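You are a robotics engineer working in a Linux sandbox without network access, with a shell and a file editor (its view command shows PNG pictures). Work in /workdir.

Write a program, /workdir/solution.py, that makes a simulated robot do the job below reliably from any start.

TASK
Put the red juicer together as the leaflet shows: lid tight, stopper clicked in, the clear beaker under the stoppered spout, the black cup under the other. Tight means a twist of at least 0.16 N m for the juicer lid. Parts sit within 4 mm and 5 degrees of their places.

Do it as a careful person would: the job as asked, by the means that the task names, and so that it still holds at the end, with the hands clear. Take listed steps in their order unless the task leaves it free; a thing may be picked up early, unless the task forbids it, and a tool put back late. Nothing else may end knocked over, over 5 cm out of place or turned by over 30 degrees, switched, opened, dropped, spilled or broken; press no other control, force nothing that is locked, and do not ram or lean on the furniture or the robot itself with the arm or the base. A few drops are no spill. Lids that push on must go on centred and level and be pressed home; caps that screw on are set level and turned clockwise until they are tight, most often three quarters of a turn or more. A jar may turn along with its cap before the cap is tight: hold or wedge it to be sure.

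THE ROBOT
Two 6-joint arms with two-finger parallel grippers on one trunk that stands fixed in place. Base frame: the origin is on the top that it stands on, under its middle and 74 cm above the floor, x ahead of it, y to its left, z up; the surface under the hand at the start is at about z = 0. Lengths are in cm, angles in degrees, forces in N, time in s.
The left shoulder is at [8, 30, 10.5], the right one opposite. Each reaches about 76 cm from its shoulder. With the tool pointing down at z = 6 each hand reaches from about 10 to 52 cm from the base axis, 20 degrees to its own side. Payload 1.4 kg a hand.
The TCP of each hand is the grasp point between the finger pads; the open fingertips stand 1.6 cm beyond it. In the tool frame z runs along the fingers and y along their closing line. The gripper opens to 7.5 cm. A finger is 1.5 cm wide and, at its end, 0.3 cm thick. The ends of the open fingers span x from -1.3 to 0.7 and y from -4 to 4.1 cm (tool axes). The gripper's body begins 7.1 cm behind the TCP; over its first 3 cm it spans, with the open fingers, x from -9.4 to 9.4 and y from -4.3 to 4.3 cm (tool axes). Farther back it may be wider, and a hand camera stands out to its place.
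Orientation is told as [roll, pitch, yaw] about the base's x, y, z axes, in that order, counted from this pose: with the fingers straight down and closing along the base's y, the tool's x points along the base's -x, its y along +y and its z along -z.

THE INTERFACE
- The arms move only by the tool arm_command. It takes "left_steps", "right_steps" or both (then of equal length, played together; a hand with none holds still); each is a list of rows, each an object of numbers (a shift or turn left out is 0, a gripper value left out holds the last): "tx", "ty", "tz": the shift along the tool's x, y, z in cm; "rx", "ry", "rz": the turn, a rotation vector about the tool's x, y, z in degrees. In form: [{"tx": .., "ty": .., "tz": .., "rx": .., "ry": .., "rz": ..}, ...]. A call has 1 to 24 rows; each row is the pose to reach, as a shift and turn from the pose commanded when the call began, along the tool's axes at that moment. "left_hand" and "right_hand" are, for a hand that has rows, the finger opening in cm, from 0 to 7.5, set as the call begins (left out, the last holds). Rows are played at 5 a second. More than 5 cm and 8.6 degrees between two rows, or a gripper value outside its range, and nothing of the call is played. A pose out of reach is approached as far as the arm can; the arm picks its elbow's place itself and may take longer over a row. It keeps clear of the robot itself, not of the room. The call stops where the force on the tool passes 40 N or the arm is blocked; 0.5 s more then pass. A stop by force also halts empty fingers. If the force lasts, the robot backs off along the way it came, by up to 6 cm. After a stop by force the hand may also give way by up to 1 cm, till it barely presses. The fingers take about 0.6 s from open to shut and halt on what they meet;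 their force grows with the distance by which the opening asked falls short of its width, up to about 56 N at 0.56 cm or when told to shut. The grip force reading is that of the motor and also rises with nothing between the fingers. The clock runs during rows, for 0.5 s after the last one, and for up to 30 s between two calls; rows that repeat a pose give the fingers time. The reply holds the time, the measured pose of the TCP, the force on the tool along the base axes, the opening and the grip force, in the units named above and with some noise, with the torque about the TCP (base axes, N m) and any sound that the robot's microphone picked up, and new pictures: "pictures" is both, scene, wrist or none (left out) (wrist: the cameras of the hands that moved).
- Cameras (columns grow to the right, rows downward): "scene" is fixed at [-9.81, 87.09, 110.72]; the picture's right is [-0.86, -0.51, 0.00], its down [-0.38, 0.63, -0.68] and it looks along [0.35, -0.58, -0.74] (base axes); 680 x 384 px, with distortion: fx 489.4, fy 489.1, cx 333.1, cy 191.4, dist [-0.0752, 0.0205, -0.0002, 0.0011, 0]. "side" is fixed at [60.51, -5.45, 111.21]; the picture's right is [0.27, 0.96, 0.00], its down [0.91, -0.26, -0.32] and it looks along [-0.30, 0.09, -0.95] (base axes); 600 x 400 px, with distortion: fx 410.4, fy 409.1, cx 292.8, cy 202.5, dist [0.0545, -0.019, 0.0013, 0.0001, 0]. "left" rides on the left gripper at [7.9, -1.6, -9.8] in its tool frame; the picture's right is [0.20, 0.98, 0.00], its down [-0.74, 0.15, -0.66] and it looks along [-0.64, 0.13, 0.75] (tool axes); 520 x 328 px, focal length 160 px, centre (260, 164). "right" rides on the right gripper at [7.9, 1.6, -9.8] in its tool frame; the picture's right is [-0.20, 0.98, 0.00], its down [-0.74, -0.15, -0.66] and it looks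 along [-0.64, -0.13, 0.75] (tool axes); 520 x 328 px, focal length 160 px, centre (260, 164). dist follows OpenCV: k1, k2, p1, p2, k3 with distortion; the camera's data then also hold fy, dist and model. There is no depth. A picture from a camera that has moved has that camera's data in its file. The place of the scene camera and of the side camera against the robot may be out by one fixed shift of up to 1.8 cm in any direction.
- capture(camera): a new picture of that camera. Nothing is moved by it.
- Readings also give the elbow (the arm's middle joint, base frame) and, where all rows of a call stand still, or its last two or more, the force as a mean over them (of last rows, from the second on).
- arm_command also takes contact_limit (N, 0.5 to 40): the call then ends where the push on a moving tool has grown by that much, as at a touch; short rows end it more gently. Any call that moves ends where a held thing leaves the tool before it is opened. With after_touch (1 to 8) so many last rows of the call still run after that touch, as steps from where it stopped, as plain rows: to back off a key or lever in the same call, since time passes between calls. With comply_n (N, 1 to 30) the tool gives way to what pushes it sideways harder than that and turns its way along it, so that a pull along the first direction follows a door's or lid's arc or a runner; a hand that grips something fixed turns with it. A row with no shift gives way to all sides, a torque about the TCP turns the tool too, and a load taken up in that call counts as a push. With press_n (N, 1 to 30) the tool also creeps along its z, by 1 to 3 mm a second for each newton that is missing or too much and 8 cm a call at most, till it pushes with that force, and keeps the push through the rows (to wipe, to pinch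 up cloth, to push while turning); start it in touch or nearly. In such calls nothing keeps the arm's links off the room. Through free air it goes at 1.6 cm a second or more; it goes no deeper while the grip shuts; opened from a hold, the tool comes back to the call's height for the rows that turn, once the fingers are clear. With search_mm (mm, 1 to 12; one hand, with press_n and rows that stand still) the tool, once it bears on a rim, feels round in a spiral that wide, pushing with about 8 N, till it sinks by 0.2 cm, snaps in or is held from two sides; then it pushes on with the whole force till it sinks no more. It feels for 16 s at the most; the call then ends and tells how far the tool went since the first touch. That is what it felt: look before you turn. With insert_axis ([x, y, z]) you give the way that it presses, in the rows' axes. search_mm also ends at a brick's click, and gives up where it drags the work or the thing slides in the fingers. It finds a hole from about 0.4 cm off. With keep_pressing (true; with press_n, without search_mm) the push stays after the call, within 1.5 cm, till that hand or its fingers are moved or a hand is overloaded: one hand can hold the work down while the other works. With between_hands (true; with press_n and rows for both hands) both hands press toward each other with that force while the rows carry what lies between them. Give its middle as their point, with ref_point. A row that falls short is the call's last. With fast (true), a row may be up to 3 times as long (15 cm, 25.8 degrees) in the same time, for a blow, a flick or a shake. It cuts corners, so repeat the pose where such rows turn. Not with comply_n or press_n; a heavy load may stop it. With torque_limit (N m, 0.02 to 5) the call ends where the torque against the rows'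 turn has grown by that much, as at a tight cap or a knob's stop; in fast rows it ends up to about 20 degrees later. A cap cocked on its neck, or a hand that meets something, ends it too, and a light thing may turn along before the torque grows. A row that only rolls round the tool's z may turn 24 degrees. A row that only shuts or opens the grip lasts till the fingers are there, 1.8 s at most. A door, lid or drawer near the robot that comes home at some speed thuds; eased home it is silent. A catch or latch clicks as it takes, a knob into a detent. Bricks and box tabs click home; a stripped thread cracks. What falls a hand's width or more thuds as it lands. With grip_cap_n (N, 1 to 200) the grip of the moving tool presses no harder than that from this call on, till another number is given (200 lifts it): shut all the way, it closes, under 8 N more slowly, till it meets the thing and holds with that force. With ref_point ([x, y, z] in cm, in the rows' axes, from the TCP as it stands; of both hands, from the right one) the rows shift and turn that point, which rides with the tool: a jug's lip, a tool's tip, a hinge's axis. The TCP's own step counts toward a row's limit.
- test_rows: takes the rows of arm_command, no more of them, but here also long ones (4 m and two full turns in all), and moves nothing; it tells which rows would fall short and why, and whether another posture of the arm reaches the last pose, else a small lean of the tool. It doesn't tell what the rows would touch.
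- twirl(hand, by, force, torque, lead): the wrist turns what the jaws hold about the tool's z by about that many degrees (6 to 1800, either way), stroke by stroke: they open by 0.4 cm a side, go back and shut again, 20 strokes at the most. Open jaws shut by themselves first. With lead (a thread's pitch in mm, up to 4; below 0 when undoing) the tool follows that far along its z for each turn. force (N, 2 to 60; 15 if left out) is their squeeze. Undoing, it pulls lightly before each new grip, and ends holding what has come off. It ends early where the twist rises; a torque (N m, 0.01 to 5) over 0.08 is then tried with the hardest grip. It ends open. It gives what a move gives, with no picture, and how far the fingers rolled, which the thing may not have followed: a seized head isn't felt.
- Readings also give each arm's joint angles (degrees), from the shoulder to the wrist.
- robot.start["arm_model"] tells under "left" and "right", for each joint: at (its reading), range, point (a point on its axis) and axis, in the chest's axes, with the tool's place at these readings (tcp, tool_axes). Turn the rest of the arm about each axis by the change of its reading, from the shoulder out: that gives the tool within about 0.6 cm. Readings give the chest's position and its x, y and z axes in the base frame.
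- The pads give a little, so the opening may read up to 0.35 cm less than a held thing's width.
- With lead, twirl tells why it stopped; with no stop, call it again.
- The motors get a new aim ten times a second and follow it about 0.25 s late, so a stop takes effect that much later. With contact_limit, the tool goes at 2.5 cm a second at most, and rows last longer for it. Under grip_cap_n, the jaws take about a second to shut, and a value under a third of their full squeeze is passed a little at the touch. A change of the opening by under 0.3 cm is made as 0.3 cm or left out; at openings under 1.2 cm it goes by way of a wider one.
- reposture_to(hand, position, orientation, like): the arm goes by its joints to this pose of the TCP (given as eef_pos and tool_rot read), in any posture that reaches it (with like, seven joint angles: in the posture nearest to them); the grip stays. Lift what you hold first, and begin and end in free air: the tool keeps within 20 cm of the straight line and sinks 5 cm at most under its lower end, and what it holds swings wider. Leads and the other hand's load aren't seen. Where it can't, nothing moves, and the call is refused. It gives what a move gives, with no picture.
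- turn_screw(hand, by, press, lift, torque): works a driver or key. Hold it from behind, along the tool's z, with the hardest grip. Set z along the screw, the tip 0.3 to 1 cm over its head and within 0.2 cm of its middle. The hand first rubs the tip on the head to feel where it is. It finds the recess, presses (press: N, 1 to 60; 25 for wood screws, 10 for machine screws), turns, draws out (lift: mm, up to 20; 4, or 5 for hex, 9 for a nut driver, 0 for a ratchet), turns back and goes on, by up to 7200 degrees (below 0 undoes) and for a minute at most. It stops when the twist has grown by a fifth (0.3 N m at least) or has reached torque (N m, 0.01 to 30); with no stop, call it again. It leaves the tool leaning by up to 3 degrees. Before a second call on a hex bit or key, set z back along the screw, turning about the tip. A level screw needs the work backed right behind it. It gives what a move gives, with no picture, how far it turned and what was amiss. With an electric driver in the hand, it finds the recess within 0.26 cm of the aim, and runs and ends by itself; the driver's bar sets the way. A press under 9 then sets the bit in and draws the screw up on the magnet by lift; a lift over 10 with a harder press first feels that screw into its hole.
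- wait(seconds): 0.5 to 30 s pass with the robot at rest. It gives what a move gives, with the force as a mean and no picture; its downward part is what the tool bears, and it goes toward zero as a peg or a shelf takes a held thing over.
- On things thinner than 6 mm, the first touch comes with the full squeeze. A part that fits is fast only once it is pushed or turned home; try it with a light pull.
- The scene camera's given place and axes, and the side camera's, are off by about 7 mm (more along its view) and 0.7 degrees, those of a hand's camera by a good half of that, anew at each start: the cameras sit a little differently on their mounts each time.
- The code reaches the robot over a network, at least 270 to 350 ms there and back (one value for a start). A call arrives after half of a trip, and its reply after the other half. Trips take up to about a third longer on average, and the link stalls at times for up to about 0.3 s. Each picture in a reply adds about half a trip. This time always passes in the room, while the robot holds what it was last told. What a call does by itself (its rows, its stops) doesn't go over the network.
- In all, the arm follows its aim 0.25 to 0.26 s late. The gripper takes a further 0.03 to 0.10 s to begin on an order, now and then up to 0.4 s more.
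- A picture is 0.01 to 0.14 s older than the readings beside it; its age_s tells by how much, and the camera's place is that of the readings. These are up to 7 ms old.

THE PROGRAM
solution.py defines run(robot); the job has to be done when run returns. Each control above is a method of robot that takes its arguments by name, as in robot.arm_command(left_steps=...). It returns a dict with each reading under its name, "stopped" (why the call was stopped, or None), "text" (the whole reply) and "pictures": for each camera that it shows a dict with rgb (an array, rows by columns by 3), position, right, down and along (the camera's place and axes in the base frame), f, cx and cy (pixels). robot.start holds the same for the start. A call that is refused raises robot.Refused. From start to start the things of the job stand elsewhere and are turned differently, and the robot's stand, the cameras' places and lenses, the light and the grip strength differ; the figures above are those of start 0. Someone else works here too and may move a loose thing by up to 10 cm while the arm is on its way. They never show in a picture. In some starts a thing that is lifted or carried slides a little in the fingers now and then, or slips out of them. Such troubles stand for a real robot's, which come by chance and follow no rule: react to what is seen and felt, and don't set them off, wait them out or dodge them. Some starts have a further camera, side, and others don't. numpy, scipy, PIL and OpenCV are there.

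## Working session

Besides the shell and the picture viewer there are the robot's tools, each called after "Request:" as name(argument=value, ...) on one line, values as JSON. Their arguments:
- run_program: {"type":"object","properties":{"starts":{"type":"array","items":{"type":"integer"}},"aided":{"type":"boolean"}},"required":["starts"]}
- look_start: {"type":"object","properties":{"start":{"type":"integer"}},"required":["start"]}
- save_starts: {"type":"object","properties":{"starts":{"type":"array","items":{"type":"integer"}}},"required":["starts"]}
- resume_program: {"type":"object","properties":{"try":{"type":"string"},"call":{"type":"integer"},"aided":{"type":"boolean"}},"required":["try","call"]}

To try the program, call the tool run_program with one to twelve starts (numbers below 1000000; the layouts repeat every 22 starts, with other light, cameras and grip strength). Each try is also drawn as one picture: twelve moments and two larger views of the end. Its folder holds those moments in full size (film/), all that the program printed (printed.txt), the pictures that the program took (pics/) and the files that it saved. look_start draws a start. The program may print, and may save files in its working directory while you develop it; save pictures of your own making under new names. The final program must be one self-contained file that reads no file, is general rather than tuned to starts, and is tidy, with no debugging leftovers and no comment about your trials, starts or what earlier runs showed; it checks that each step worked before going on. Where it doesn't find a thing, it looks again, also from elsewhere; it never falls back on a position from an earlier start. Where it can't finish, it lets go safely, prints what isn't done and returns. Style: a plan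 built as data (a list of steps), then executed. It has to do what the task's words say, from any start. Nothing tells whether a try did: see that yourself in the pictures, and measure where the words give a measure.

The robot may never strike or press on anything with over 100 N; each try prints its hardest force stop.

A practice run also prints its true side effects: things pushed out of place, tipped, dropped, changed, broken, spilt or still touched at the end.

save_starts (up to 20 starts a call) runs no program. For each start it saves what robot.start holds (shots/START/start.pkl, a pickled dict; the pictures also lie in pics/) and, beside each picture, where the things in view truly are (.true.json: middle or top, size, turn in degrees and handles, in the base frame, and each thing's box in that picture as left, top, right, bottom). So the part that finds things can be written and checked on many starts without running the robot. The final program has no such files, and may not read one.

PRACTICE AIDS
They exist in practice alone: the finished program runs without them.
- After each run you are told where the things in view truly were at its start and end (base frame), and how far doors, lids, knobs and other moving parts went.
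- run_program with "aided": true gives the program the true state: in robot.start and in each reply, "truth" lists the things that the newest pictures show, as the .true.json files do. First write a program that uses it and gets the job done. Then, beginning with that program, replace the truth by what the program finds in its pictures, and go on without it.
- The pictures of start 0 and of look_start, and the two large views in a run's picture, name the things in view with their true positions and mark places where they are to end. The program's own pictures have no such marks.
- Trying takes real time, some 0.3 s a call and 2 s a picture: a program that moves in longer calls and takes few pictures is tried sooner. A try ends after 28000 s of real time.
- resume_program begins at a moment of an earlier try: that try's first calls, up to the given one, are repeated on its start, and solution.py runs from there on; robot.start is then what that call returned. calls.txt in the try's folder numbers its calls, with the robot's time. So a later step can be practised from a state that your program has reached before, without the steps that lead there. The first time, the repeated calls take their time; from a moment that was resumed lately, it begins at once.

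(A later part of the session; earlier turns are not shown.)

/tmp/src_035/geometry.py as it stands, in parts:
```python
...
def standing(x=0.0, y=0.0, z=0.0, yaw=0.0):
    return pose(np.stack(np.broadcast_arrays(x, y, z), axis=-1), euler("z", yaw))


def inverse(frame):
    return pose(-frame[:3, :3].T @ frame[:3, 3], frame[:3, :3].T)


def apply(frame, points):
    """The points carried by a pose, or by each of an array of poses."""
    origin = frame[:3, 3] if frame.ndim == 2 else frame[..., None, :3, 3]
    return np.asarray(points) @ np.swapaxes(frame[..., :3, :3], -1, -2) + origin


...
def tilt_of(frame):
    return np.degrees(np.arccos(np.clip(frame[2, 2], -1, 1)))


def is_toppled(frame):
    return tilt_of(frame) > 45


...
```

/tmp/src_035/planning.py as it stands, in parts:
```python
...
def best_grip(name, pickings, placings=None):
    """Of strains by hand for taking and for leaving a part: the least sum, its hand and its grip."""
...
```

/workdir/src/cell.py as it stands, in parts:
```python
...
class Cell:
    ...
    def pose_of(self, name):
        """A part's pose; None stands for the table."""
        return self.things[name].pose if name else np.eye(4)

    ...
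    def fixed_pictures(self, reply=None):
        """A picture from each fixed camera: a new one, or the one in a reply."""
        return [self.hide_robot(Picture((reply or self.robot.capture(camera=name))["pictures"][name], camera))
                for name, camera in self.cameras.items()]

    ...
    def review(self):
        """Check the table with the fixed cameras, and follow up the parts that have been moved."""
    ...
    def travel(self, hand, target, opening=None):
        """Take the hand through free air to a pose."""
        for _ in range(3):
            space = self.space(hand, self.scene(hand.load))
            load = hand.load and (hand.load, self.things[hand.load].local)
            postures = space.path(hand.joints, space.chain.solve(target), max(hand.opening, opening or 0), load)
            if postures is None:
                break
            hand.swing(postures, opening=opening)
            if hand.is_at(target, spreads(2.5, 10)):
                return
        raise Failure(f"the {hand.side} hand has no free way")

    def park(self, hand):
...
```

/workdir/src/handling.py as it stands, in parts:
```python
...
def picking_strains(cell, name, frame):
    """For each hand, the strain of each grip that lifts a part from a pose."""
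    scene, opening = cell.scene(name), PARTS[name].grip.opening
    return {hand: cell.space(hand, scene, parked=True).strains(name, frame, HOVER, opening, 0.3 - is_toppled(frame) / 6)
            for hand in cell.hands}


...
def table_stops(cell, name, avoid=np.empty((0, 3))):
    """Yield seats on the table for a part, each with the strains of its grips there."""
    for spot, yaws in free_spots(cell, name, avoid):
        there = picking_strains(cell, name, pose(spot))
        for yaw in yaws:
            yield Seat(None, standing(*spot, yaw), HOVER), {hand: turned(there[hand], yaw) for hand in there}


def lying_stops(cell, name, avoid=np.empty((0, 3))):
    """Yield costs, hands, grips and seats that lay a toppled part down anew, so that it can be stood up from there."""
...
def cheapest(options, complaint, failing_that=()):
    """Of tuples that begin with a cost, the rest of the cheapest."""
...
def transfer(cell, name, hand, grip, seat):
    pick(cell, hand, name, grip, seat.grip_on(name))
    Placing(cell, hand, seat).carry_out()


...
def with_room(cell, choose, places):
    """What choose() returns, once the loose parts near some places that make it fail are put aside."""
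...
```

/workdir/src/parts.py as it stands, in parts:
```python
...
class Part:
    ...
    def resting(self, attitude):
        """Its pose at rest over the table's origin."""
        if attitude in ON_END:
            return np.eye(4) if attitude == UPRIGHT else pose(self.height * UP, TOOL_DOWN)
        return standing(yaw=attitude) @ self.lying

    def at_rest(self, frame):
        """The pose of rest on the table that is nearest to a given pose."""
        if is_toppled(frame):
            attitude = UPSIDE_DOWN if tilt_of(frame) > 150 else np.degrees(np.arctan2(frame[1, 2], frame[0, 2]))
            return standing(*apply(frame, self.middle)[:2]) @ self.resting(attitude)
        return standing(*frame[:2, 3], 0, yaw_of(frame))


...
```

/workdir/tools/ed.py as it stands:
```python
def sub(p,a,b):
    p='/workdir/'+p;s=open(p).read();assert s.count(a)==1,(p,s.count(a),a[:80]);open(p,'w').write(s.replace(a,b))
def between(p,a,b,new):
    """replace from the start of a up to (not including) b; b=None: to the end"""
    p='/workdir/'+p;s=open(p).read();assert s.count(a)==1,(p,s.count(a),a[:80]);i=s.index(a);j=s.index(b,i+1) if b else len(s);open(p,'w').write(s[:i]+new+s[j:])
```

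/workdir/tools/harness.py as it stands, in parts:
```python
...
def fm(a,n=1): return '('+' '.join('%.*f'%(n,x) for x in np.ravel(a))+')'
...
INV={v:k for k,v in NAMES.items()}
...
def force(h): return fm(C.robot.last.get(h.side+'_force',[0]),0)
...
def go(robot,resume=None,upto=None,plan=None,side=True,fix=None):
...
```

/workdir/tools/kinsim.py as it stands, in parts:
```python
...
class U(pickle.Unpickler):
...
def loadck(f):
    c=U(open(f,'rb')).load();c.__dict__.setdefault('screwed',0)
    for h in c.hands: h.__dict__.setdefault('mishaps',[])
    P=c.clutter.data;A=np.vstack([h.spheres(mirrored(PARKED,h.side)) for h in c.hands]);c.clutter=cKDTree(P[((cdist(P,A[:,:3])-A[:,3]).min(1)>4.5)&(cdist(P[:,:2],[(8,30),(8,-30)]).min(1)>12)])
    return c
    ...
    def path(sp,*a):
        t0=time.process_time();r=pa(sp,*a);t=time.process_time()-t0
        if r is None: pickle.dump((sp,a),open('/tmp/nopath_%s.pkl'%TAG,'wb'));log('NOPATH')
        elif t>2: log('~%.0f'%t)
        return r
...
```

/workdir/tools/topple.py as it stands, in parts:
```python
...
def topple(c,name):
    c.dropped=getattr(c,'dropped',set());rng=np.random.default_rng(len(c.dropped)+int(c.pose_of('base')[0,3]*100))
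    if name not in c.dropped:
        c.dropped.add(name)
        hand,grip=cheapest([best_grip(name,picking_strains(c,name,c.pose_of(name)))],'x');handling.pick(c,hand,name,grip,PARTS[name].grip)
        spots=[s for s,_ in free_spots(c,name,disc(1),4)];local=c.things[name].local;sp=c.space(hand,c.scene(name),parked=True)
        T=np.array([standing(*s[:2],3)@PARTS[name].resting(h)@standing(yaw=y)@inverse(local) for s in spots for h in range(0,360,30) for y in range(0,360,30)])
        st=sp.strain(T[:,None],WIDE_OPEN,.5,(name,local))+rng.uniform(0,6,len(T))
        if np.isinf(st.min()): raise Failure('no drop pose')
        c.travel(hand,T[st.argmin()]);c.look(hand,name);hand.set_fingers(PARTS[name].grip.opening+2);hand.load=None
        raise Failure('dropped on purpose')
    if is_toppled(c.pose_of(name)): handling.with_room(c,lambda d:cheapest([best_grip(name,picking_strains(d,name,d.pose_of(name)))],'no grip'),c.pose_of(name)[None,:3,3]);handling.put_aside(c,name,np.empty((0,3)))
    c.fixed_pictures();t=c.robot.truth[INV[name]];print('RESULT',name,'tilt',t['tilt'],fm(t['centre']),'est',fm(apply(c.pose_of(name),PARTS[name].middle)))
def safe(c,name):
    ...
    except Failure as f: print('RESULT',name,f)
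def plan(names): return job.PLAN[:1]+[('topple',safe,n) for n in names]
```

```bash
cd /workdir; cat > /tmp/e2.py <<'EOF'
from ed import *
between('tools/topple.py', "    if is_toppled(c.pose_of(name)): handling.with_room", "    c.fixed_pictures()", """    for _ in range(3):
        if is_toppled(c.pose_of(name)):
            t=c.robot.truth[INV[name]];print('LYING',name,'tilt',t['tilt'],fm(t['centre']),'est',fm(apply(c.pose_of(name),PARTS[name].middle)),'%.0f'%tilt_of(c.pose_of(name)))
            c.review()
            def choose(d):
                pk=picking_strains(d,name,d.pose_of(name))
                if getattr(c,'force_relay',0) and not getattr(c,'relaid',{}).get(name):
                    with suppress(Failure): return cheapest(lying_stops(d,name),'x')
                return cheapest([(*best_grip(name,pk,s),stop) for stop,s in table_stops(d,name)],'no grip',lying_stops(d,name))
            ch=handling.with_room(c,choose,c.pose_of(name)[None,:3,3]);c.relaid={**getattr(c,'relaid',{}),name:1};print('  relay' if is_toppled(ch[2].local) else '  standup');handling.transfer(c,name,*ch)
""")
sub('tools/topple.py', "def plan(names): return job.PLAN[:1]+[('topple',safe,n) for n in names]", "def force(c): c.force_relay=1\ndef plan(names): return job.PLAN[:1]+[('topple',safe,n) for n in names]")
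EOF
tools/py /tmp/e2.py; cat tools/stub.py; cat > solution.py <<'EOF'
import sys
sys.path[:0]=['/workdir/tools','/workdir/src']
def run(robot):
    from topple import go,plan,force
    import os
    go(robot,plan=plan(['pusher','stopper','auger','cup']),fix=force)
EOF
tools/py -c "import topple; print('ok')"
```

```text
import sys; sys.path.insert(0,'/workdir/tools')
from harness import go
def run(robot): go(robot)
ok
```

Request:
run_program(starts=[132,133,135,140,142,144], aided=true)

```text
start 132: the program ran to its end; ended at 430 s after 191 calls; force stops 0; side effects: none; picture: runs/039_start132/film.png
truly, at the start (base frame, cm): juicer base middle [49.1, -4.4, 9.0], turned -102.0 degrees; juicer drum middle [42.3, 27.1, 3.8], turned -81.0 degrees; wiper frame middle [21.8, 31.4, 2.5], turned -93.0 degrees; juicer strainer middle [45.9, 9.5, 3.2], turned 85.0 degrees; auger middle [10.8, 0.5, 3.7], turned -179.0 degrees; hopper middle [21.3, -35.5, 2.6], turned 32.0 degrees; pusher middle [34.9, -2.7, 4.5], turned 76.0 degrees; juice beaker middle [25.5, 9.4, 5.3], turned 44.0 degrees; pulp cup middle [47.8, -39.8, 5.3], turned -130.0 degrees; juicer lid middle [52.0, -22.8, 3.8], turned 178.0 degrees; spout stopper middle [32.1, -26.6, 1.3], turned 60.0 degrees; leaflet middle [61.9, 29.0, 13.3], turned -90.0 degrees; beet shot bottle middle [37.0, -51.5, 4.1], turned -121.0 degrees; berry shot bottle middle [45.5, -52.0, 4.1], turned -80.0 degrees; carrot shot bottle middle [28.5, -51.0, 4.1], turned -84.0 degrees; melon shot bottle middle [43.0, -59.2, 4.1], turned -113.0 degrees
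truly, at the end (base frame, cm): juicer base middle [49.1, -4.4, 9.0], turned -102.0 degrees; juicer drum middle [42.3, 27.1, 3.8], turned -81.0 degrees; wiper frame middle [21.8, 31.4, 2.5], turned -93.0 degrees; juicer strainer middle [45.9, 9.5, 3.2], turned 85.0 degrees; auger middle [28.6, -24.3, 3.7], turned 89.0 degrees; hopper middle [21.3, -35.5, 2.6], turned 32.0 degrees; pusher middle [20.3, -7.9, 4.5], turned 58.0 degrees; juice beaker middle [25.5, 9.4, 5.3], turned 44.0 degrees; pulp cup middle [53.1, -35.3, 5.3], turned -130.0 degrees; juicer lid middle [52.0, -22.8, 3.8], turned 178.0 degrees; spout stopper middle [26.3, -16.0, 1.3], turned -41.0 degrees; berry shot bottle middle [45.5, -52.0, 4.1], turned -80.0 degrees; beet shot bottle middle [37.0, -51.5, 4.1], turned -121.0 degrees; carrot shot bottle middle [28.5, -51.0, 4.1], turned -84.0 degrees; melon shot bottle middle [43.0, -59.2, 4.1], turned -113.0 degrees; coconut shot bottle middle [34.0, -59.0, 4.1], turned -117.0 degrees
done

start 133: the program ran to its end; ended at 357 s after 156 calls; force stops 0; side effects: none; picture: runs/039_start133/film.png
truly, at the start (base frame, cm): juicer base middle [37.2, 3.6, 9.0], turned 34.0 degrees; juicer drum middle [43.3, 32.7, 3.8], turned -87.0 degrees; wiper frame middle [20.9, 35.2, 2.5], turned 166.0 degrees; juicer strainer middle [20.2, 4.1, 3.2], turned 50.0 degrees; auger middle [28.6, 21.3, 3.7], turned -33.0 degrees; hopper middle [23.2, -22.7, 2.6], turned -22.0 degrees; pusher middle [21.6, -6.2, 4.5], turned 7.0 degrees; juice beaker middle [17.3, 18.1, 5.3], turned -75.0 degrees; pulp cup middle [38.9, -32.9, 5.3], turned -70.0 degrees; juicer lid middle [46.1, -18.0, 3.8], turned 20.0 degrees; spout stopper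 middle [43.4, -41.4, 1.3], turned -41.0 degrees; beet shot bottle middle [37.0, -46.5, 4.1], turned -121.0 degrees; berry shot bottle middle [45.5, -47.0, 4.1], turned -80.0 degrees; leaflet middle [61.9, 34.0, 13.3], turned -90.0 degrees; carrot shot bottle middle [28.5, -46.0, 4.1], turned -84.0 degrees; melon shot bottle middle [43.0, -54.2, 4.1], turned -113.0 degrees
truly, at the end (base frame, cm): juicer base middle [37.2, 3.6, 9.0], turned 34.0 degrees; juicer drum middle [43.3, 32.7, 3.8], turned -87.0 degrees; wiper frame middle [20.9, 35.2, 2.5], turned 166.0 degrees; juicer strainer middle [20.2, 4.1, 3.2], turned 50.0 degrees; auger middle [20.6, 52.1, 3.7], turned 38.0 degrees; hopper middle [23.2, -22.7, 2.6], turned -22.0 degrees; pusher middle [32.7, -15.8, 4.5], turned -32.0 degrees; juice beaker middle [17.3, 18.1, 5.3], turned -75.0 degrees; pulp cup middle [24.9, -8.8, 5.3], turned 128.0 degrees; juicer lid middle [46.1, -18.0, 3.8], turned 20.0 degrees; spout stopper middle [43.4, -41.4, 1.3], turned -41.0 degrees; carrot shot bottle middle [28.5, -46.0, 4.1], turned -84.0 degrees; ginger shot bottle middle [26.0, -53.5, 4.1], turned -125.0 degrees; coconut shot bottle middle [34.0, -54.0, 4.1], turned -117.0 degrees; beet shot bottle middle [37.0, -46.5, 4.1], turned -121.0 degrees; kale shot bottle middle [26.0, -62.0, 4.1], turned -88.0 degrees
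done

start 135: the program ran to its end; ended at 498 s after 221 calls; force stops 0; side effects: none; picture: runs/039_start135/film.png
truly, at the start (base frame, cm): juicer base middle [39.0, 24.1, 9.0], turned 179.0 degrees; juicer drum middle [42.2, 50.3, 3.8], turned -88.0 degrees; wiper frame middle [25.2, 69.8, 2.5], turned 169.0 degrees; juicer strainer middle [24.6, 47.1, 3.2], turned 107.0 degrees; auger middle [22.9, 22.3, 3.7], turned 48.0 degrees; hopper middle [37.5, 5.7, 2.6], turned -129.0 degrees; pusher middle [18.4, 7.7, 4.5], turned -158.0 degrees; juice beaker middle [12.9, 48.8, 5.3], turned -94.0 degrees; pulp cup middle [42.7, -8.6, 5.3], turned 112.0 degrees; juicer lid middle [56.3, 13.3, 3.8], turned -180.0 degrees; spout stopper middle [25.1, -4.2, 1.3], turned -30.0 degrees; beet shot bottle middle [37.0, -26.5, 4.1], turned -121.0 degrees; melon shot bottle middle [43.0, -34.2, 4.1], turned -113.0 degrees; berry shot bottle middle [45.5, -27.0, 4.1], turned -80.0 degrees; coconut shot bottle middle [34.0, -34.0, 4.1], turned -117.0 degrees; carrot shot bottle middle [28.5, -26.0, 4.1], turned -84.0 degrees
truly, at the end (base frame, cm): juicer base middle [39.0, 24.1, 9.0], turned 179.0 degrees; juicer drum middle [42.2, 50.3, 3.8], turned -88.0 degrees; wiper frame middle [25.2, 69.8, 2.5], turned 169.0 degrees; juicer strainer middle [24.6, 47.1, 3.2], turned 107.0 degrees; auger middle [19.2, -18.2, 3.7], turned -54.0 degrees; hopper middle [37.5, 5.7, 2.6], turned -129.0 degrees; pusher middle [31.4, 38.4, 4.5], turned -78.0 degrees; juice beaker middle [12.9, 48.8, 5.3], turned -94.0 degrees; pulp cup middle [47.5, -7.6, 5.3], turned 71.0 degrees; juicer lid middle [56.3, 13.3, 3.8], turned -180.0 degrees; spout stopper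 middle [27.3, -11.9, 1.3], turned -100.0 degrees; berry shot bottle middle [45.5, -27.0, 4.1], turned -80.0 degrees; beet shot bottle middle [37.0, -26.5, 4.1], turned -121.0 degrees; carrot shot bottle middle [28.5, -26.0, 4.1], turned -84.0 degrees; melon shot bottle middle [43.0, -34.2, 4.1], turned -113.0 degrees; coconut shot bottle middle [34.0, -34.0, 4.1], turned -117.0 degrees
done

start 140: the program ran to its end; ended at 370 s after 174 calls; force stops 0; side effects: none; picture: runs/039_start140/film.png
truly, at the start (base frame, cm): juicer base middle [43.7, -6.1, 9.0], turned -95.0 degrees; juicer drum middle [42.5, 20.5, 3.8], turned -82.0 degrees; wiper frame middle [23.7, 28.0, 2.5], turned 114.0 degrees; juicer strainer middle [15.9, -6.3, 3.2], turned -140.0 degrees; auger middle [28.7, -4.9, 3.7], turned -14.0 degrees; hopper middle [23.2, -39.1, 2.6], turned 72.0 degrees; pusher middle [42.2, -19.3, 4.5], turned -129.0 degrees; juice beaker middle [24.7, 6.4, 5.3], turned -107.0 degrees; pulp cup middle [27.2, -17.2, 5.3], turned -90.0 degrees; juicer lid middle [55.6, -36.5, 3.8], turned -175.0 degrees; spout stopper middle [36.7, -27.0, 1.3], turned 33.0 degrees; leaflet middle [61.9, 24.0, 13.3], turned -90.0 degrees; beet shot bottle middle [37.0, -56.5, 4.1], turned -121.0 degrees; berry shot bottle middle [45.5, -57.0, 4.1], turned -80.0 degrees; carrot shot bottle middle [28.5, -56.0, 4.1], turned -84.0 degrees; pineapple ring middle [33.6, 62.9, 1.7], turned 111.0 degrees
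truly, at the end (base frame, cm): juicer base middle [43.7, -6.1, 9.0], turned -95.0 degrees; juicer drum middle [42.5, 20.5, 3.8], turned -82.0 degrees; wiper frame middle [23.7, 28.0, 2.5], turned 114.0 degrees; juicer strainer middle [15.9, -6.3, 3.2], turned -140.0 degrees; auger middle [40.0, -21.7, 3.7], turned -104.0 degrees; hopper middle [23.2, -39.1, 2.6], turned 72.0 degrees; pusher middle [38.2, -37.8, 4.5], turned 171.0 degrees; juice beaker middle [24.7, 6.4, 5.3], turned -107.0 degrees; pulp cup middle [27.9, -5.7, 5.3], turned 32.0 degrees; juicer lid middle [55.6, -36.5, 3.8], turned -175.0 degrees; spout stopper middle [32.0, -29.8, 1.3], turned -27.0 degrees; orange slice middle [25.2, 62.9, 1.7], turned -90.0 degrees; kiwi slice middle [16.8, 62.9, 1.7], turned 178.0 degrees; pineapple ring middle [33.6, 62.9, 1.7], turned 111.0 degrees; pineapple ring middle [8.4, 62.9, 1.7], turned 44.0 degrees; pineapple ring middle [25.2, 71.3, 1.7], turned -23.0 degrees
done

start 142: the program ran to its end; ended at 428 s after 190 calls; force stops 0; side effects: none; picture: runs/039_start142/film.png
truly, at the start (base frame, cm): juicer base middle [46.3, 12.0, 9.0], turned 59.0 degrees; juicer drum middle [43.1, 41.9, 3.8], turned -84.0 degrees; wiper frame middle [18.9, 46.2, 2.5], turned 148.0 degrees; juicer strainer middle [23.1, 15.1, 3.2], turned 150.0 degrees; auger middle [20.4, 2.0, 3.7], turned 2.0 degrees; hopper middle [26.4, -24.2, 2.6], turned 52.0 degrees; pusher middle [18.9, -7.4, 4.5], turned -81.0 degrees; juice beaker middle [11.5, 14.3, 5.3], turned 76.0 degrees; pulp cup middle [52.8, -20.2, 5.3], turned 17.0 degrees; juicer lid middle [43.2, -6.7, 3.8], turned 92.0 degrees; spout stopper middle [30.2, -2.8, 1.3], turned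 21.0 degrees; beet shot bottle middle [37.0, -36.5, 4.1], turned -121.0 degrees; berry shot bottle middle [45.5, -37.0, 4.1], turned -80.0 degrees; carrot shot bottle middle [28.5, -36.0, 4.1], turned -84.0 degrees; melon shot bottle middle [43.0, -44.2, 4.1], turned -113.0 degrees; coconut shot bottle middle [34.0, -44.0, 4.1], turned -117.0 degrees
truly, at the end (base frame, cm): juicer base middle [46.3, 12.0, 9.0], turned 59.0 degrees; juicer drum middle [43.1, 41.9, 3.8], turned -84.0 degrees; wiper frame middle [18.9, 46.2, 2.5], turned 148.0 degrees; juicer strainer middle [20.9, 23.6, 3.2], turned 150.0 degrees; auger middle [33.1, 26.2, 3.7], turned 62.0 degrees; hopper middle [26.4, -24.2, 2.6], turned 52.0 degrees; pusher middle [41.2, -23.7, 4.5], turned -131.0 degrees; juice beaker middle [11.5, 14.3, 5.3], turned 76.0 degrees; pulp cup middle [43.7, 24.1, 5.3], turned -97.0 degrees; juicer lid middle [43.2, -6.7, 3.8], turned 92.0 degrees; spout stopper middle [27.1, -7.6, 1.3], turned 122.0 degrees; kale shot bottle middle [26.0, -52.0, 4.1], turned -88.0 degrees; ginger shot bottle middle [26.0, -43.5, 4.1], turned -125.0 degrees; coconut shot bottle middle [34.0, -44.0, 4.1], turned -117.0 degrees; carrot shot bottle middle [28.5, -36.0, 4.1], turned -84.0 degrees; leaflet middle [61.9, 44.0, 13.3], turned -90.0 degrees
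done

start 144: the program ran to its end; ended at 386 s after 184 calls; force stops 0; side effects: none; picture: runs/039_start144/film.png
truly, at the start (base frame, cm): juicer base middle [38.7, 14.6, 9.0], turned -83.0 degrees; juicer drum middle [40.5, 42.4, 3.8], turned -99.0 degrees; wiper frame middle [18.8, 52.2, 2.5], turned 108.0 degrees; juicer strainer middle [16.8, 19.1, 3.2], turned -31.0 degrees; auger middle [15.2, 5.9, 3.7], turned -152.0 degrees; hopper middle [26.2, -18.1, 2.6], turned -103.0 degrees; pusher middle [27.6, -3.6, 4.5], turned 8.0 degrees; juice beaker middle [24.6, 35.9, 5.3], turned -133.0 degrees; pulp cup middle [42.7, -24.6, 5.3], turned -92.0 degrees; juicer lid middle [52.7, -6.0, 3.8], turned 37.0 degrees; spout stopper middle [15.6, -21.8, 1.3], turned 100.0 degrees; beet shot bottle middle [37.0, -36.5, 4.1], turned -121.0 degrees; berry shot bottle middle [45.5, -37.0, 4.1], turned -80.0 degrees; carrot shot bottle middle [28.5, -36.0, 4.1], turned -84.0 degrees; melon shot bottle middle [43.0, -44.2, 4.1], turned -113.0 degrees; coconut shot bottle middle [34.0, -44.0, 4.1], turned -117.0 degrees
truly, at the end (base frame, cm): juicer base middle [38.7, 14.6, 9.0], turned -83.0 degrees; juicer drum middle [40.5, 42.4, 3.8], turned -99.0 degrees; wiper frame middle [18.8, 52.2, 2.5], turned 108.0 degrees; juicer strainer middle [16.8, 19.1, 3.2], turned -31.0 degrees; auger middle [23.1, 7.2, 3.7], turned -110.0 degrees; hopper middle [26.2, -18.1, 2.6], turned -103.0 degrees; pusher middle [20.8, -4.2, 4.5], turned 45.0 degrees; juice beaker middle [24.6, 35.9, 5.3], turned -133.0 degrees; pulp cup middle [49.4, -24.7, 5.3], turned -92.0 degrees; juicer lid middle [52.7, -6.0, 3.8], turned 37.0 degrees; spout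 stopper middle [40.8, -14.6, 1.3], turned 161.0 degrees; berry shot bottle middle [45.5, -37.0, 4.1], turned -80.0 degrees; beet shot bottle middle [37.0, -36.5, 4.1], turned -121.0 degrees; melon shot bottle middle [43.0, -44.2, 4.1], turned -113.0 degrees; carrot shot bottle middle [28.5, -36.0, 4.1], turned -84.0 degrees; coconut shot bottle middle [34.0, -44.0, 4.1], turned -117.0 degrees
done
```

```bash
cd /workdir; for d in runs/039_start*; do echo "== $d"; grep -E "RESULT|Could|relay|standup|LYING|END|Traceback|STOP|find.* True \(" $d/dev.txt | cut -c1-130; done
```

```text
== runs/039_start132
Could not stand up pusher: no drop pose.
RESULT pusher tilt 0 (36.3 -36.1 4.5) est (36.0 -36.0 4.4)
Could not stand up stopper: no drop pose.
RESULT stopper tilt 0 (26.3 -16.0 1.3) est (26.1 -15.9 1.2)
Could not stand up auger: dropped on purpose.
  find #99 auger 0.6 True True (31.6 -33.1 2.9) tilt81 true (31.8 -33.2 2.9) cpu53
LYING auger tilt 80 (31.8 -33.2 2.9) est (31.6 -33.1 2.9) 81
  relay
LYING auger tilt 80 (35.8 -30.3 2.9) est (35.7 -30.3 2.9) 81
  standup
RESULT auger tilt 0 (28.6 -24.3 3.7) est (28.4 -24.2 3.6)
  find #187 cup 0.7 False True (53.0 -35.2 5.2) tilt0 true (53.1 -35.3 5.3) cpu108
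Could not stand up cup: the cup has been moved.
RESULT cup tilt 0 (53.1 -35.3 5.3) est (53.0 -35.2 5.2)
END done call 191 sim424 real619 cpu108 MB280
== runs/039_start133
Could not stand up pusher: no drop pose.
RESULT pusher tilt 0 (32.7 -15.8 4.5) est (32.1 -16.0 4.4)
Could not stand up stopper: x.
RESULT stopper tilt 0 (43.4 -41.4 1.3) est (42.8 -41.7 1.2)
Could not stand up auger: no drop pose.
RESULT auger tilt 0 (20.6 52.1 3.7) est (20.1 52.1 3.6)
Could not stand up cup: dropped on purpose.
  find #103 cup 0.6 True True (33.9 -34.8 3.2) tilt87 true (34.4 -34.7 3.3) cpu56
LYING cup tilt 87 (34.4 -34.7 3.3) est (33.9 -34.8 3.2) 87
  relay
LYING cup tilt 87 (25.0 -7.6 3.3) est (24.4 -7.7 3.2) 87
  standup
RESULT cup tilt 0 (24.9 -8.8 5.3) est (24.2 -8.8 5.2)
END done call 156 sim354 real525 cpu80 MB285
== runs/039_start135
Could not stand up pusher: no drop pose.
RESULT pusher tilt 0 (31.4 38.4 4.5) est (31.9 38.1 4.4)
Could not stand up stopper: no drop pose.
RESULT stopper tilt 0 (27.3 -11.9 1.3) est (28.0 -12.0 1.2)
Could not stand up auger: no drop pose.
  STOP #86 stopped in row 9 (left hand): the held thing left the tool; the commanded pose is now the measured one
Could not let go: the left hand lost the auger.
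  find #93 auger 0.6 True True (28.2 19.4 2.9) tilt81 true (27.6 19.7 2.9) cpu49
LYING auger tilt 80 (27.6 19.7 2.9) est (28.2 19.4 2.9) 81
  relay
LYING auger tilt 80 (21.6 7.3 2.9) est (19.9 8.6 2.9) 81
  find #122 auger 0.6 True True (22.3 7.1 2.9) tilt81 true (21.6 7.3 2.9) cpu66
  standup
RESULT auger tilt 0 (19.2 -18.2 3.7) est (20.0 -18.4 3.6)
Could not stand up cup: dropped on purpose.
  find #167 cup 0.6 True True (40.0 -7.2 3.2) tilt87 true (39.3 -7.1 3.3) cpu87
LYING cup tilt 87 (39.3 -7.1 3.3) est (40.0 -7.2 3.2) 87
  relay
LYING cup tilt 87 (42.5 -9.4 3.3) est (43.8 -9.9 3.2) 87
  standup
RESULT cup tilt 0 (47.5 -7.6 5.3) est (48.4 -7.8 5.2)
END done call 221 sim495 real676 cpu102 MB324
== runs/039_start140
Could not stand up pusher: no drop pose.
RESULT pusher tilt 0 (38.2 -37.8 4.5) est (38.0 -38.0 4.4)
Could not stand up stopper: no drop pose.
RESULT stopper tilt 0 (32.0 -29.8 1.3) est (31.9 -30.0 1.2)
Could not stand up auger: no drop pose.
RESULT auger tilt 0 (40.0 -21.7 3.7) est (39.9 -22.0 3.6)
Could not stand up cup: dropped on purpose.
  find #121 cup 0.6 True True (24.9 -13.0 3.2) tilt87 true (24.9 -12.7 3.3) cpu58
LYING cup tilt 87 (24.9 -12.7 3.3) est (24.9 -13.0 3.2) 87
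  relay
LYING cup tilt 87 (26.8 -15.7 3.3) est (27.0 -15.8 3.2) 87
  standup
RESULT cup tilt 0 (27.9 -5.7 5.3) est (28.1 -5.9 5.2)
END done call 174 sim367 real532 cpu77 MB342
== runs/039_start142
Could not stand up pusher: no drop pose.
RESULT pusher tilt 0 (41.2 -23.7 4.5) est (42.1 -24.2 4.4)
Could not stand up stopper: no drop pose.
RESULT stopper tilt 0 (27.1 -7.6 1.3) est (28.0 -8.0 1.2)
Could not stand up auger: no drop pose.
RESULT auger tilt 0 (33.1 26.2 3.7) est (34.0 26.0 3.6)
Could not stand up cup: dropped on purpose.
  find #129 cup 0.6 True True (31.3 2.4 3.2) tilt87 true (30.3 2.8 3.3) cpu56
LYING cup tilt 87 (30.3 2.8 3.3) est (31.3 2.4 3.2) 87
  relay
LYING cup tilt 87 (29.5 2.8 3.3) est (30.3 2.4 3.3) 87
  find #157 strainer 0.7 False True (21.8 23.4 3.1) tilt0 true (20.9 23.6 3.2) cpu67
  standup
RESULT cup tilt 0 (43.7 24.1 5.3) est (44.6 23.8 5.2)
END done call 190 sim424 real583 cpu79 MB279
== runs/039_start144
Could not stand up pusher: no drop pose.
RESULT pusher tilt 0 (20.8 -4.2 4.5) est (20.0 -3.8 4.4)
Could not stand up stopper: no drop pose.
RESULT stopper tilt 0 (40.8 -14.6 1.3) est (40.0 -14.1 1.2)
Could not stand up auger: no drop pose.
RESULT auger tilt 0 (23.1 7.2 3.7) est (22.1 7.7 3.6)
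Could not stand up cup: dropped on purpose.
  find #128 cup 0.6 True True (47.0 -24.5 3.2) tilt87 true (47.7 -25.2 3.3) cpu57
LYING cup tilt 87 (47.7 -25.2 3.3) est (47.0 -24.5 3.2) 87
  relay
LYING cup tilt 87 (46.8 -24.8 3.3) est (46.1 -24.2 3.2) 87
  standup
RESULT cup tilt 0 (49.4 -24.7 5.3) est (48.7 -24.0 5.2)
END done call 184 sim383 real558 cpu74 MB295
```

```bash
cd /workdir; cat > /tmp/e3.py <<'EOF'
from ed import *
sub('tools/topple.py', "T=np.array([standing(*s[:2],3)@PARTS[name].resting(h)@standing(yaw=y)@inverse(local) for s in spots for h in range(0,360,30) for y in range(0,360,30)])", "T=np.array([standing(*s[:2],z)@PARTS[name].resting(h)@standing(yaw=y)@inverse(local) for z in (3,5,7,9) for s in spots for h in range(0,360,30) for y in range(0,360,30)])")
sub('tools/topple.py', "+rng.uniform(0,6,len(T))", "+rng.uniform(0,6,len(T))+np.repeat((0,6,12,18),len(T)//4)")
EOF
tools/py /tmp/e3.py; cat > solution.py <<'EOF'
import sys
sys.path[:0]=['/workdir/tools','/workdir/src']
def run(robot):
    from topple import go,plan,force
    go(robot,plan=plan(['pusher','stopper','strainer']))
EOF
```

```text
(no output)
```

Request:
run_program(starts=[132,135,140,142,144], aided=true)

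```text
start 132: the program ran to its end; ended at 348 s after 154 calls; force stops 0; side effects: none; picture: runs/040_start132/film.png
truly, at the start (base frame, cm): juicer base middle [49.1, -4.4, 9.0], turned -102.0 degrees; juicer drum middle [42.3, 27.1, 3.8], turned -81.0 degrees; wiper frame middle [21.8, 31.4, 2.5], turned -93.0 degrees; juicer strainer middle [45.9, 9.5, 3.2], turned 85.0 degrees; auger middle [10.8, 0.5, 3.7], turned -179.0 degrees; hopper middle [21.3, -35.5, 2.6], turned 32.0 degrees; pusher middle [34.9, -2.7, 4.5], turned 76.0 degrees; juice beaker middle [25.5, 9.4, 5.3], turned 44.0 degrees; pulp cup middle [47.8, -39.8, 5.3], turned -130.0 degrees; juicer lid middle [52.0, -22.8, 3.8], turned 178.0 degrees; spout stopper middle [32.1, -26.6, 1.3], turned 60.0 degrees; leaflet middle [61.9, 29.0, 13.3], turned -90.0 degrees; beet shot bottle middle [37.0, -51.5, 4.1], turned -121.0 degrees; berry shot bottle middle [45.5, -52.0, 4.1], turned -80.0 degrees; carrot shot bottle middle [28.5, -51.0, 4.1], turned -84.0 degrees; melon shot bottle middle [43.0, -59.2, 4.1], turned -113.0 degrees
truly, at the end (base frame, cm): juicer base middle [49.1, -4.4, 9.0], turned -102.0 degrees; juicer drum middle [42.3, 27.1, 3.8], turned -81.0 degrees; wiper frame middle [21.8, 31.4, 2.5], turned -93.0 degrees; juicer strainer middle [40.7, -15.8, 3.2], turned -88.0 degrees; auger middle [10.8, 0.5, 3.7], turned -179.0 degrees; hopper middle [21.3, -35.5, 2.6], turned 32.0 degrees; pusher middle [32.4, -1.8, 4.5], turned 3.0 degrees; juice beaker middle [25.5, 9.4, 5.3], turned 44.0 degrees; pulp cup middle [47.8, -39.8, 5.3], turned -130.0 degrees; juicer lid middle [52.0, -22.8, 3.8], turned 178.0 degrees; spout stopper middle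 [22.0, -6.1, 1.3], turned 123.0 degrees; orange slice middle [25.2, 67.9, 1.7], turned -90.0 degrees; pineapple ring middle [33.6, 67.9, 1.7], turned 111.0 degrees; kiwi slice middle [16.8, 67.9, 1.7], turned 178.0 degrees; pineapple ring middle [8.4, 67.9, 1.7], turned 44.0 degrees; beet shot bottle middle [37.0, -51.5, 4.1], turned -121.0 degrees
done

start 135: the program ran to its end; ended at 398 s after 181 calls; force stops 0; side effects: none; picture: runs/040_start135/film.png
truly, at the start (base frame, cm): juicer base middle [39.0, 24.1, 9.0], turned 179.0 degrees; juicer drum middle [42.2, 50.3, 3.8], turned -88.0 degrees; wiper frame middle [25.2, 69.8, 2.5], turned 169.0 degrees; juicer strainer middle [24.6, 47.1, 3.2], turned 107.0 degrees; auger middle [22.9, 22.3, 3.7], turned 48.0 degrees; hopper middle [37.5, 5.7, 2.6], turned -129.0 degrees; pusher middle [18.4, 7.7, 4.5], turned -158.0 degrees; juice beaker middle [12.9, 48.8, 5.3], turned -94.0 degrees; pulp cup middle [42.7, -8.6, 5.3], turned 112.0 degrees; juicer lid middle [56.3, 13.3, 3.8], turned -180.0 degrees; spout stopper middle [25.1, -4.2, 1.3], turned -30.0 degrees; beet shot bottle middle [37.0, -26.5, 4.1], turned -121.0 degrees; melon shot bottle middle [43.0, -34.2, 4.1], turned -113.0 degrees; berry shot bottle middle [45.5, -27.0, 4.1], turned -80.0 degrees; coconut shot bottle middle [34.0, -34.0, 4.1], turned -117.0 degrees; carrot shot bottle middle [28.5, -26.0, 4.1], turned -84.0 degrees
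truly, at the end (base frame, cm): juicer base middle [39.0, 24.1, 9.0], turned 179.0 degrees; juicer drum middle [42.2, 50.3, 3.8], turned -88.0 degrees; wiper frame middle [25.2, 69.8, 2.5], turned 169.0 degrees; juicer strainer middle [30.0, -7.1, 3.2], turned 148.0 degrees; auger middle [22.9, 22.3, 3.7], turned 48.0 degrees; hopper middle [37.5, 5.7, 2.6], turned -129.0 degrees; pusher middle [23.2, 8.7, 4.5], turned 47.0 degrees; juice beaker middle [12.9, 48.8, 5.3], turned -94.0 degrees; pulp cup middle [42.7, -8.6, 5.3], turned 112.0 degrees; juicer lid middle [56.3, 13.3, 3.8], turned -180.0 degrees; spout stopper middle [19.2, -9.6, 1.3], turned -100.0 degrees; carrot shot bottle middle [28.5, -26.0, 4.1], turned -84.0 degrees; beet shot bottle middle [37.0, -26.5, 4.1], turned -121.0 degrees; ginger shot bottle middle [26.0, -33.5, 4.1], turned -125.0 degrees; coconut shot bottle middle [34.0, -34.0, 4.1], turned -117.0 degrees; berry shot bottle middle [45.5, -27.0, 4.1], turned -80.0 degrees
done

start 140: the program ran to its end; ended at 369 s after 171 calls; force stops 0; side effects: none; picture: runs/040_start140/film.png
truly, at the start (base frame, cm): juicer base middle [43.7, -6.1, 9.0], turned -95.0 degrees; juicer drum middle [42.5, 20.5, 3.8], turned -82.0 degrees; wiper frame middle [23.7, 28.0, 2.5], turned 114.0 degrees; juicer strainer middle [15.9, -6.3, 3.2], turned -140.0 degrees; auger middle [28.7, -4.9, 3.7], turned -14.0 degrees; hopper middle [23.2, -39.1, 2.6], turned 72.0 degrees; pusher middle [42.2, -19.3, 4.5], turned -129.0 degrees; juice beaker middle [24.7, 6.4, 5.3], turned -107.0 degrees; pulp cup middle [27.2, -17.2, 5.3], turned -90.0 degrees; juicer lid middle [55.6, -36.5, 3.8], turned -175.0 degrees; spout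 stopper middle [36.7, -27.0, 1.3], turned 33.0 degrees; leaflet middle [61.9, 24.0, 13.3], turned -90.0 degrees; beet shot bottle middle [37.0, -56.5, 4.1], turned -121.0 degrees; berry shot bottle middle [45.5, -57.0, 4.1], turned -80.0 degrees; carrot shot bottle middle [28.5, -56.0, 4.1], turned -84.0 degrees; pineapple ring middle [33.6, 62.9, 1.7], turned 111.0 degrees
truly, at the end (base frame, cm): juicer base middle [43.7, -6.1, 9.0], turned -95.0 degrees; juicer drum middle [42.5, 20.5, 3.8], turned -82.0 degrees; wiper frame middle [23.7, 28.0, 2.5], turned 114.0 degrees; juicer strainer middle [51.6, -22.7, 3.2], turned -81.0 degrees; auger middle [28.7, -4.9, 3.7], turned -14.0 degrees; hopper middle [23.2, -39.1, 2.6], turned 72.0 degrees; pusher middle [44.8, -46.3, 4.5], turned 139.0 degrees; juice beaker middle [24.7, 6.4, 5.3], turned -107.0 degrees; pulp cup middle [27.2, -17.2, 5.3], turned -90.0 degrees; juicer lid middle [55.6, -36.5, 3.8], turned -175.0 degrees; spout stopper middle [42.2, -30.2, 1.3], turned 15.0 degrees; orange slice middle [25.2, 62.9, 1.7], turned -90.0 degrees; kiwi slice middle [16.8, 62.9, 1.7], turned 178.0 degrees; pineapple ring middle [33.6, 62.9, 1.7], turned 111.0 degrees; pineapple ring middle [8.4, 62.9, 1.7], turned 44.0 degrees; pineapple ring middle [25.2, 71.3, 1.7], turned -23.0 degrees
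done

start 142: the program ran to its end; ended at 550 s after 230 calls; force stops 0; side effects: none; picture: runs/040_start142/film.png
truly, at the start (base frame, cm): juicer base middle [46.3, 12.0, 9.0], turned 59.0 degrees; juicer drum middle [43.1, 41.9, 3.8], turned -84.0 degrees; wiper frame middle [18.9, 46.2, 2.5], turned 148.0 degrees; juicer strainer middle [23.1, 15.1, 3.2], turned 150.0 degrees; auger middle [20.4, 2.0, 3.7], turned 2.0 degrees; hopper middle [26.4, -24.2, 2.6], turned 52.0 degrees; pusher middle [18.9, -7.4, 4.5], turned -81.0 degrees; juice beaker middle [11.5, 14.3, 5.3], turned 76.0 degrees; pulp cup middle [52.8, -20.2, 5.3], turned 17.0 degrees; juicer lid middle [43.2, -6.7, 3.8], turned 92.0 degrees; spout stopper middle [30.2, -2.8, 1.3], turned 21.0 degrees; beet shot bottle middle [37.0, -36.5, 4.1], turned -121.0 degrees; berry shot bottle middle [45.5, -37.0, 4.1], turned -80.0 degrees; carrot shot bottle middle [28.5, -36.0, 4.1], turned -84.0 degrees; melon shot bottle middle [43.0, -44.2, 4.1], turned -113.0 degrees; coconut shot bottle middle [34.0, -44.0, 4.1], turned -117.0 degrees
truly, at the end (base frame, cm): juicer base middle [46.3, 12.0, 9.0], turned 59.0 degrees; juicer drum middle [43.1, 41.9, 3.8], turned -84.0 degrees; wiper frame middle [18.9, 46.2, 2.5], turned 148.0 degrees; juicer strainer middle [31.0, 1.8, 3.2], turned -124.0 degrees; auger middle [20.4, 2.0, 3.7], turned 2.0 degrees; hopper middle [26.4, -24.2, 2.6], turned 52.0 degrees; pusher middle [35.1, 24.2, 4.5], turned -53.0 degrees; juice beaker middle [11.5, 14.3, 5.3], turned 76.0 degrees; pulp cup middle [57.8, -19.9, 5.3], turned 17.0 degrees; juicer lid middle [42.8, -6.9, 3.8], turned 91.0 degrees; spout stopper middle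 [18.7, -14.1, 1.3], turned -56.0 degrees; kale shot bottle middle [26.0, -52.0, 4.1], turned -88.0 degrees; ginger shot bottle middle [26.0, -43.5, 4.1], turned -125.0 degrees; coconut shot bottle middle [34.0, -44.0, 4.1], turned -117.0 degrees; carrot shot bottle middle [28.5, -36.0, 4.1], turned -84.0 degrees; beet shot bottle middle [37.0, -36.5, 4.1], turned -121.0 degrees
done

start 144: the program ran to its end; ended at 417 s after 194 calls; force stops 0; side effects: none; picture: runs/040_start144/film.png
truly, at the start (base frame, cm): juicer base middle [38.7, 14.6, 9.0], turned -83.0 degrees; juicer drum middle [40.5, 42.4, 3.8], turned -99.0 degrees; wiper frame middle [18.8, 52.2, 2.5], turned 108.0 degrees; juicer strainer middle [16.8, 19.1, 3.2], turned -31.0 degrees; auger middle [15.2, 5.9, 3.7], turned -152.0 degrees; hopper middle [26.2, -18.1, 2.6], turned -103.0 degrees; pusher middle [27.6, -3.6, 4.5], turned 8.0 degrees; juice beaker middle [24.6, 35.9, 5.3], turned -133.0 degrees; pulp cup middle [42.7, -24.6, 5.3], turned -92.0 degrees; juicer lid middle [52.7, -6.0, 3.8], turned 37.0 degrees; spout stopper middle [15.6, -21.8, 1.3], turned 100.0 degrees; beet shot bottle middle [37.0, -36.5, 4.1], turned -121.0 degrees; berry shot bottle middle [45.5, -37.0, 4.1], turned -80.0 degrees; carrot shot bottle middle [28.5, -36.0, 4.1], turned -84.0 degrees; melon shot bottle middle [43.0, -44.2, 4.1], turned -113.0 degrees; coconut shot bottle middle [34.0, -44.0, 4.1], turned -117.0 degrees
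truly, at the end (base frame, cm): juicer base middle [38.7, 14.6, 9.0], turned -83.0 degrees; juicer drum middle [40.6, 42.3, 3.8], turned -99.0 degrees; wiper frame middle [18.8, 52.2, 2.5], turned 108.0 degrees; juicer strainer middle [29.7, 52.0, 3.2], turned 52.0 degrees; auger middle [15.2, 5.9, 3.7], turned -152.0 degrees; hopper middle [26.2, -18.1, 2.6], turned -103.0 degrees; pusher middle [37.2, -5.4, 4.5], turned -150.0 degrees; juice beaker middle [24.6, 35.9, 5.3], turned -133.0 degrees; pulp cup middle [42.7, -24.6, 5.3], turned -92.0 degrees; juicer lid middle [52.7, -6.0, 3.8], turned 37.0 degrees; spout stopper middle [20.8, -4.7, 1.1], turned 119.0 degrees; kale shot bottle middle [26.0, -52.0, 4.1], turned -88.0 degrees; ginger shot bottle middle [26.0, -43.5, 4.1], turned -125.0 degrees; coconut shot bottle middle [34.0, -44.0, 4.1], turned -117.0 degrees; carrot shot bottle middle [28.5, -36.0, 4.1], turned -84.0 degrees; beet shot bottle middle [37.0, -36.5, 4.1], turned -121.0 degrees
done
```

```bash
cd /workdir; for d in runs/040_start*; do echo "== $d"; grep -E "RESULT|Could|relay|standup|LYING|END|Traceback|STOP|find.* True \(" $d/dev.txt | cut -c1-130; done
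```

```text
== runs/040_start132
Could not stand up pusher: dropped on purpose.
  find #45 pusher 0.6 True True (32.9 -10.8 2.3) tilt85 true (32.9 -10.8 2.4) cpu42
LYING pusher tilt 85 (32.9 -10.8 2.4) est (32.9 -10.8 2.3) 85
  standup
RESULT pusher tilt 0 (32.4 -1.8 4.5) est (32.5 -1.7 4.4)
Could not stand up stopper: no drop pose.
RESULT stopper tilt 0 (22.0 -6.1 1.3) est (21.9 -6.1 1.2)
Could not stand up strainer: dropped on purpose.
  find #122 strainer 0.6 True True (17.8 -19.7 3.6) tilt76 true (18.0 -19.8 3.6) cpu67
LYING strainer tilt 76 (18.0 -19.8 3.6) est (17.8 -19.7 3.6) 76
  standup
RESULT strainer tilt 0 (40.7 -15.8 3.2) est (40.6 -15.8 3.1)
END done call 154 sim345 real467 cpu75 MB371
== runs/040_start135
Could not stand up pusher: dropped on purpose.
  find #42 pusher 0.6 True True (38.1 -13.4 2.4) tilt84 true (37.3 -13.0 2.4) cpu41
LYING pusher tilt 85 (37.3 -13.0 2.4) est (38.1 -13.4 2.4) 84
  relay
LYING pusher tilt 85 (23.3 9.1 2.4) est (24.1 8.5 2.4) 84
  standup
RESULT pusher tilt 0 (23.2 8.7 4.5) est (23.9 8.2 4.4)
Could not stand up stopper: no drop pose.
RESULT stopper tilt 0 (19.2 -9.6 1.3) est (20.0 -10.1 1.2)
Could not stand up strainer: dropped on purpose.
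  find #150 strainer 0.6 True True (21.1 -5.3 3.7) tilt75 true (20.3 -4.7 3.6) cpu73
LYING strainer tilt 76 (20.3 -4.7 3.6) est (21.1 -5.3 3.7) 75
  standup
RESULT strainer tilt 0 (30.0 -7.1 3.2) est (30.7 -7.5 3.1)
END done call 181 sim394 real534 cpu80 MB355
== runs/040_start140
Could not stand up pusher: dropped on purpose.
  find #43 pusher 0.6 True True (45.4 -24.1 2.2) tilt86 true (45.5 -24.3 2.4) cpu38
LYING pusher tilt 85 (45.5 -24.3 2.4) est (45.4 -24.1 2.2) 86
  standup
RESULT pusher tilt 0 (44.8 -46.3 4.5) est (44.5 -46.3 4.4)
Could not stand up stopper: dropped on purpose.
  find #92 stopper 0.6 True True (57.9 -7.5 1.1) tilt90 true (58.1 -7.5 1.1) cpu53
LYING stopper tilt 90 (58.1 -7.5 1.1) est (57.9 -7.5 1.1) 90
  relay
LYING stopper tilt 90 (38.3 -20.0 1.1) est (38.1 -19.9 1.1) 90
  standup
RESULT stopper tilt 0 (42.2 -30.2 1.3) est (42.1 -30.1 1.2)
Could not stand up strainer: dropped on purpose.
  find #167 strainer 0.7 False True (51.5 -22.7 3.1) tilt0 true (51.6 -22.7 3.2) cpu66
RESULT strainer tilt 0 (51.6 -22.7 3.2) est (51.5 -22.7 3.1)
END done call 171 sim364 real515 cpu67 MB331
== runs/040_start142
Could not stand up pusher: dropped on purpose.
  find #47 pusher 0.6 True True (32.0 14.4 2.4) tilt84 true (30.9 14.9 2.4) cpu40
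LYING pusher tilt 85 (30.9 14.9 2.4) est (32.0 14.4 2.4) 84
  standup
RESULT pusher tilt 0 (35.1 24.2 4.5) est (36.3 23.8 4.4)
Could not stand up stopper: dropped on purpose.
  find #100 stopper 0.6 True True (51.9 -13.4 1.1) tilt91 true (50.8 -12.8 1.1) cpu60
LYING stopper tilt 90 (50.8 -12.8 1.1) est (51.9 -13.4 1.1) 91
  relay
  find #108 stopper 0.6 True True (51.9 -13.4 1.1) tilt91 true (50.8 -12.8 1.1) cpu72
Could not stand up stopper: the right hand does not get to the stopper.
LYING stopper tilt 90 (50.8 -12.8 1.1) est (51.9 -13.4 1.1) 91
  find #123 cup 0.7 False True (59.1 -20.4 5.2) tilt0 true (57.8 -19.9 5.3) cpu82
  relay
LYING stopper tilt 90 (27.1 -7.4 1.1) est (28.2 -8.0 1.1) 90
  standup
RESULT stopper tilt 0 (18.7 -14.1 1.3) est (20.0 -14.5 1.2)
Could not stand up strainer: dropped on purpose.
  find #198 strainer 0.6 True True (31.0 14.4 3.7) tilt75 true (29.9 14.6 3.6) cpu107
LYING strainer tilt 76 (29.9 14.6 3.6) est (31.0 14.4 3.7) 75
  standup
RESULT strainer tilt 0 (31.0 1.8 3.2) est (32.3 1.6 3.1)
END done call 230 sim546 real806 cpu115 MB377
== runs/040_start144
Could not stand up pusher: dropped on purpose.
  find #44 pusher 0.6 True True (28.0 8.0 2.4) tilt85 true (28.7 7.3 2.4) cpu44
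LYING pusher tilt 85 (28.7 7.3 2.4) est (28.0 8.0 2.4) 85
  standup
RESULT pusher tilt 0 (37.1 -5.2 4.5) est (36.4 -4.5 4.4)
Could not stand up stopper: dropped on purpose.
  find #95 stopper 0.6 True True (33.2 5.5 1.1) tilt90 true (34.0 4.8 1.1) cpu63
LYING stopper tilt 90 (34.0 4.8 1.1) est (33.2 5.5 1.1) 90
  relay
LYING stopper tilt 90 (20.8 -4.9 1.1) est (20.0 -4.3 1.1) 90
  relay
LYING stopper tilt 90 (20.7 -4.9 1.1) est (19.9 -4.2 1.1) 90
  relay
RESULT stopper tilt 90 (20.8 -4.7 1.1) est (19.9 -4.0 1.1)
Could not stand up strainer: dropped on purpose.
  find #190 strainer 0.7 False True (28.7 52.8 3.1) tilt0 true (29.7 52.0 3.2) cpu89
RESULT strainer tilt 0 (29.7 52.0 3.2) est (28.7 52.8 3.1)
END done call 194 sim412 real584 cpu89 MB318
```

```bash
cd /workdir; cat > /tmp/q1.py <<'EOF'
from kinsim import *
c=loadck('/workdir/runs/040_start144/ck3.pkl');n='stopper'
F=c.pose_of(n);print(fm(apply(F,PARTS[n].middle),2),tilt_of(F),np.degrees(np.arctan2(F[1,2],F[0,2])))
print('now',best_grip(n,picking_strains(c,n,F))[0])
R=PARTS[n].at_rest(F);print('rest',best_grip(n,picking_strains(c,n,R))[0], fm(apply(R,PARTS[n].middle),2))
for o in sorted(lying_stops(c,n),key=lambda o:o[0])[:6]:
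    T=o[3].local;print('%.1f'%o[0],o[1].side,fm(apply(T,PARTS[n].middle),1),'%.0f'%np.degrees(np.arctan2(T[1,2],T[0,2])),'onward %.1f'%best_grip(n,picking_strains(c,n,T))[0],
      'with stop %.1f'%min(best_grip(n,picking_strains(c,n,T),s)[0] for _,s in table_stops(c,n)))
for y in range(0,360,45): print(y,'%.1f'%best_grip(n,picking_strains(c,n,R@standing(yaw=y/9)))[0],end='; ')
EOF
tools/py /tmp/q1.py
```

```text
(19.94 -4.03 1.15) 90.10075413972449 30.301685711563007
now 7.787309590997008
rest 7.675974707618895 (19.94 -4.03 1.15)
13.0 right (20.0 -4.0 1.2) 30 onward 8.0 with stop 9.0
15.6 left (26.0 4.0 1.2) -150 onward 10.1 with stop 11.2
inf right (26.0 4.0 1.2) 0 onward inf with stop inf
inf right (26.0 4.0 1.2) 30 onward inf with stop inf
inf right (26.0 4.0 1.2) 60 onward inf with stop inf
inf left (26.0 4.0 1.2) 90 onward inf with stop inf
0 7.7; 45 inf; 90 7.7; 135 inf; 180 7.7; 225 inf; 270 7.7; 315 inf; 
```

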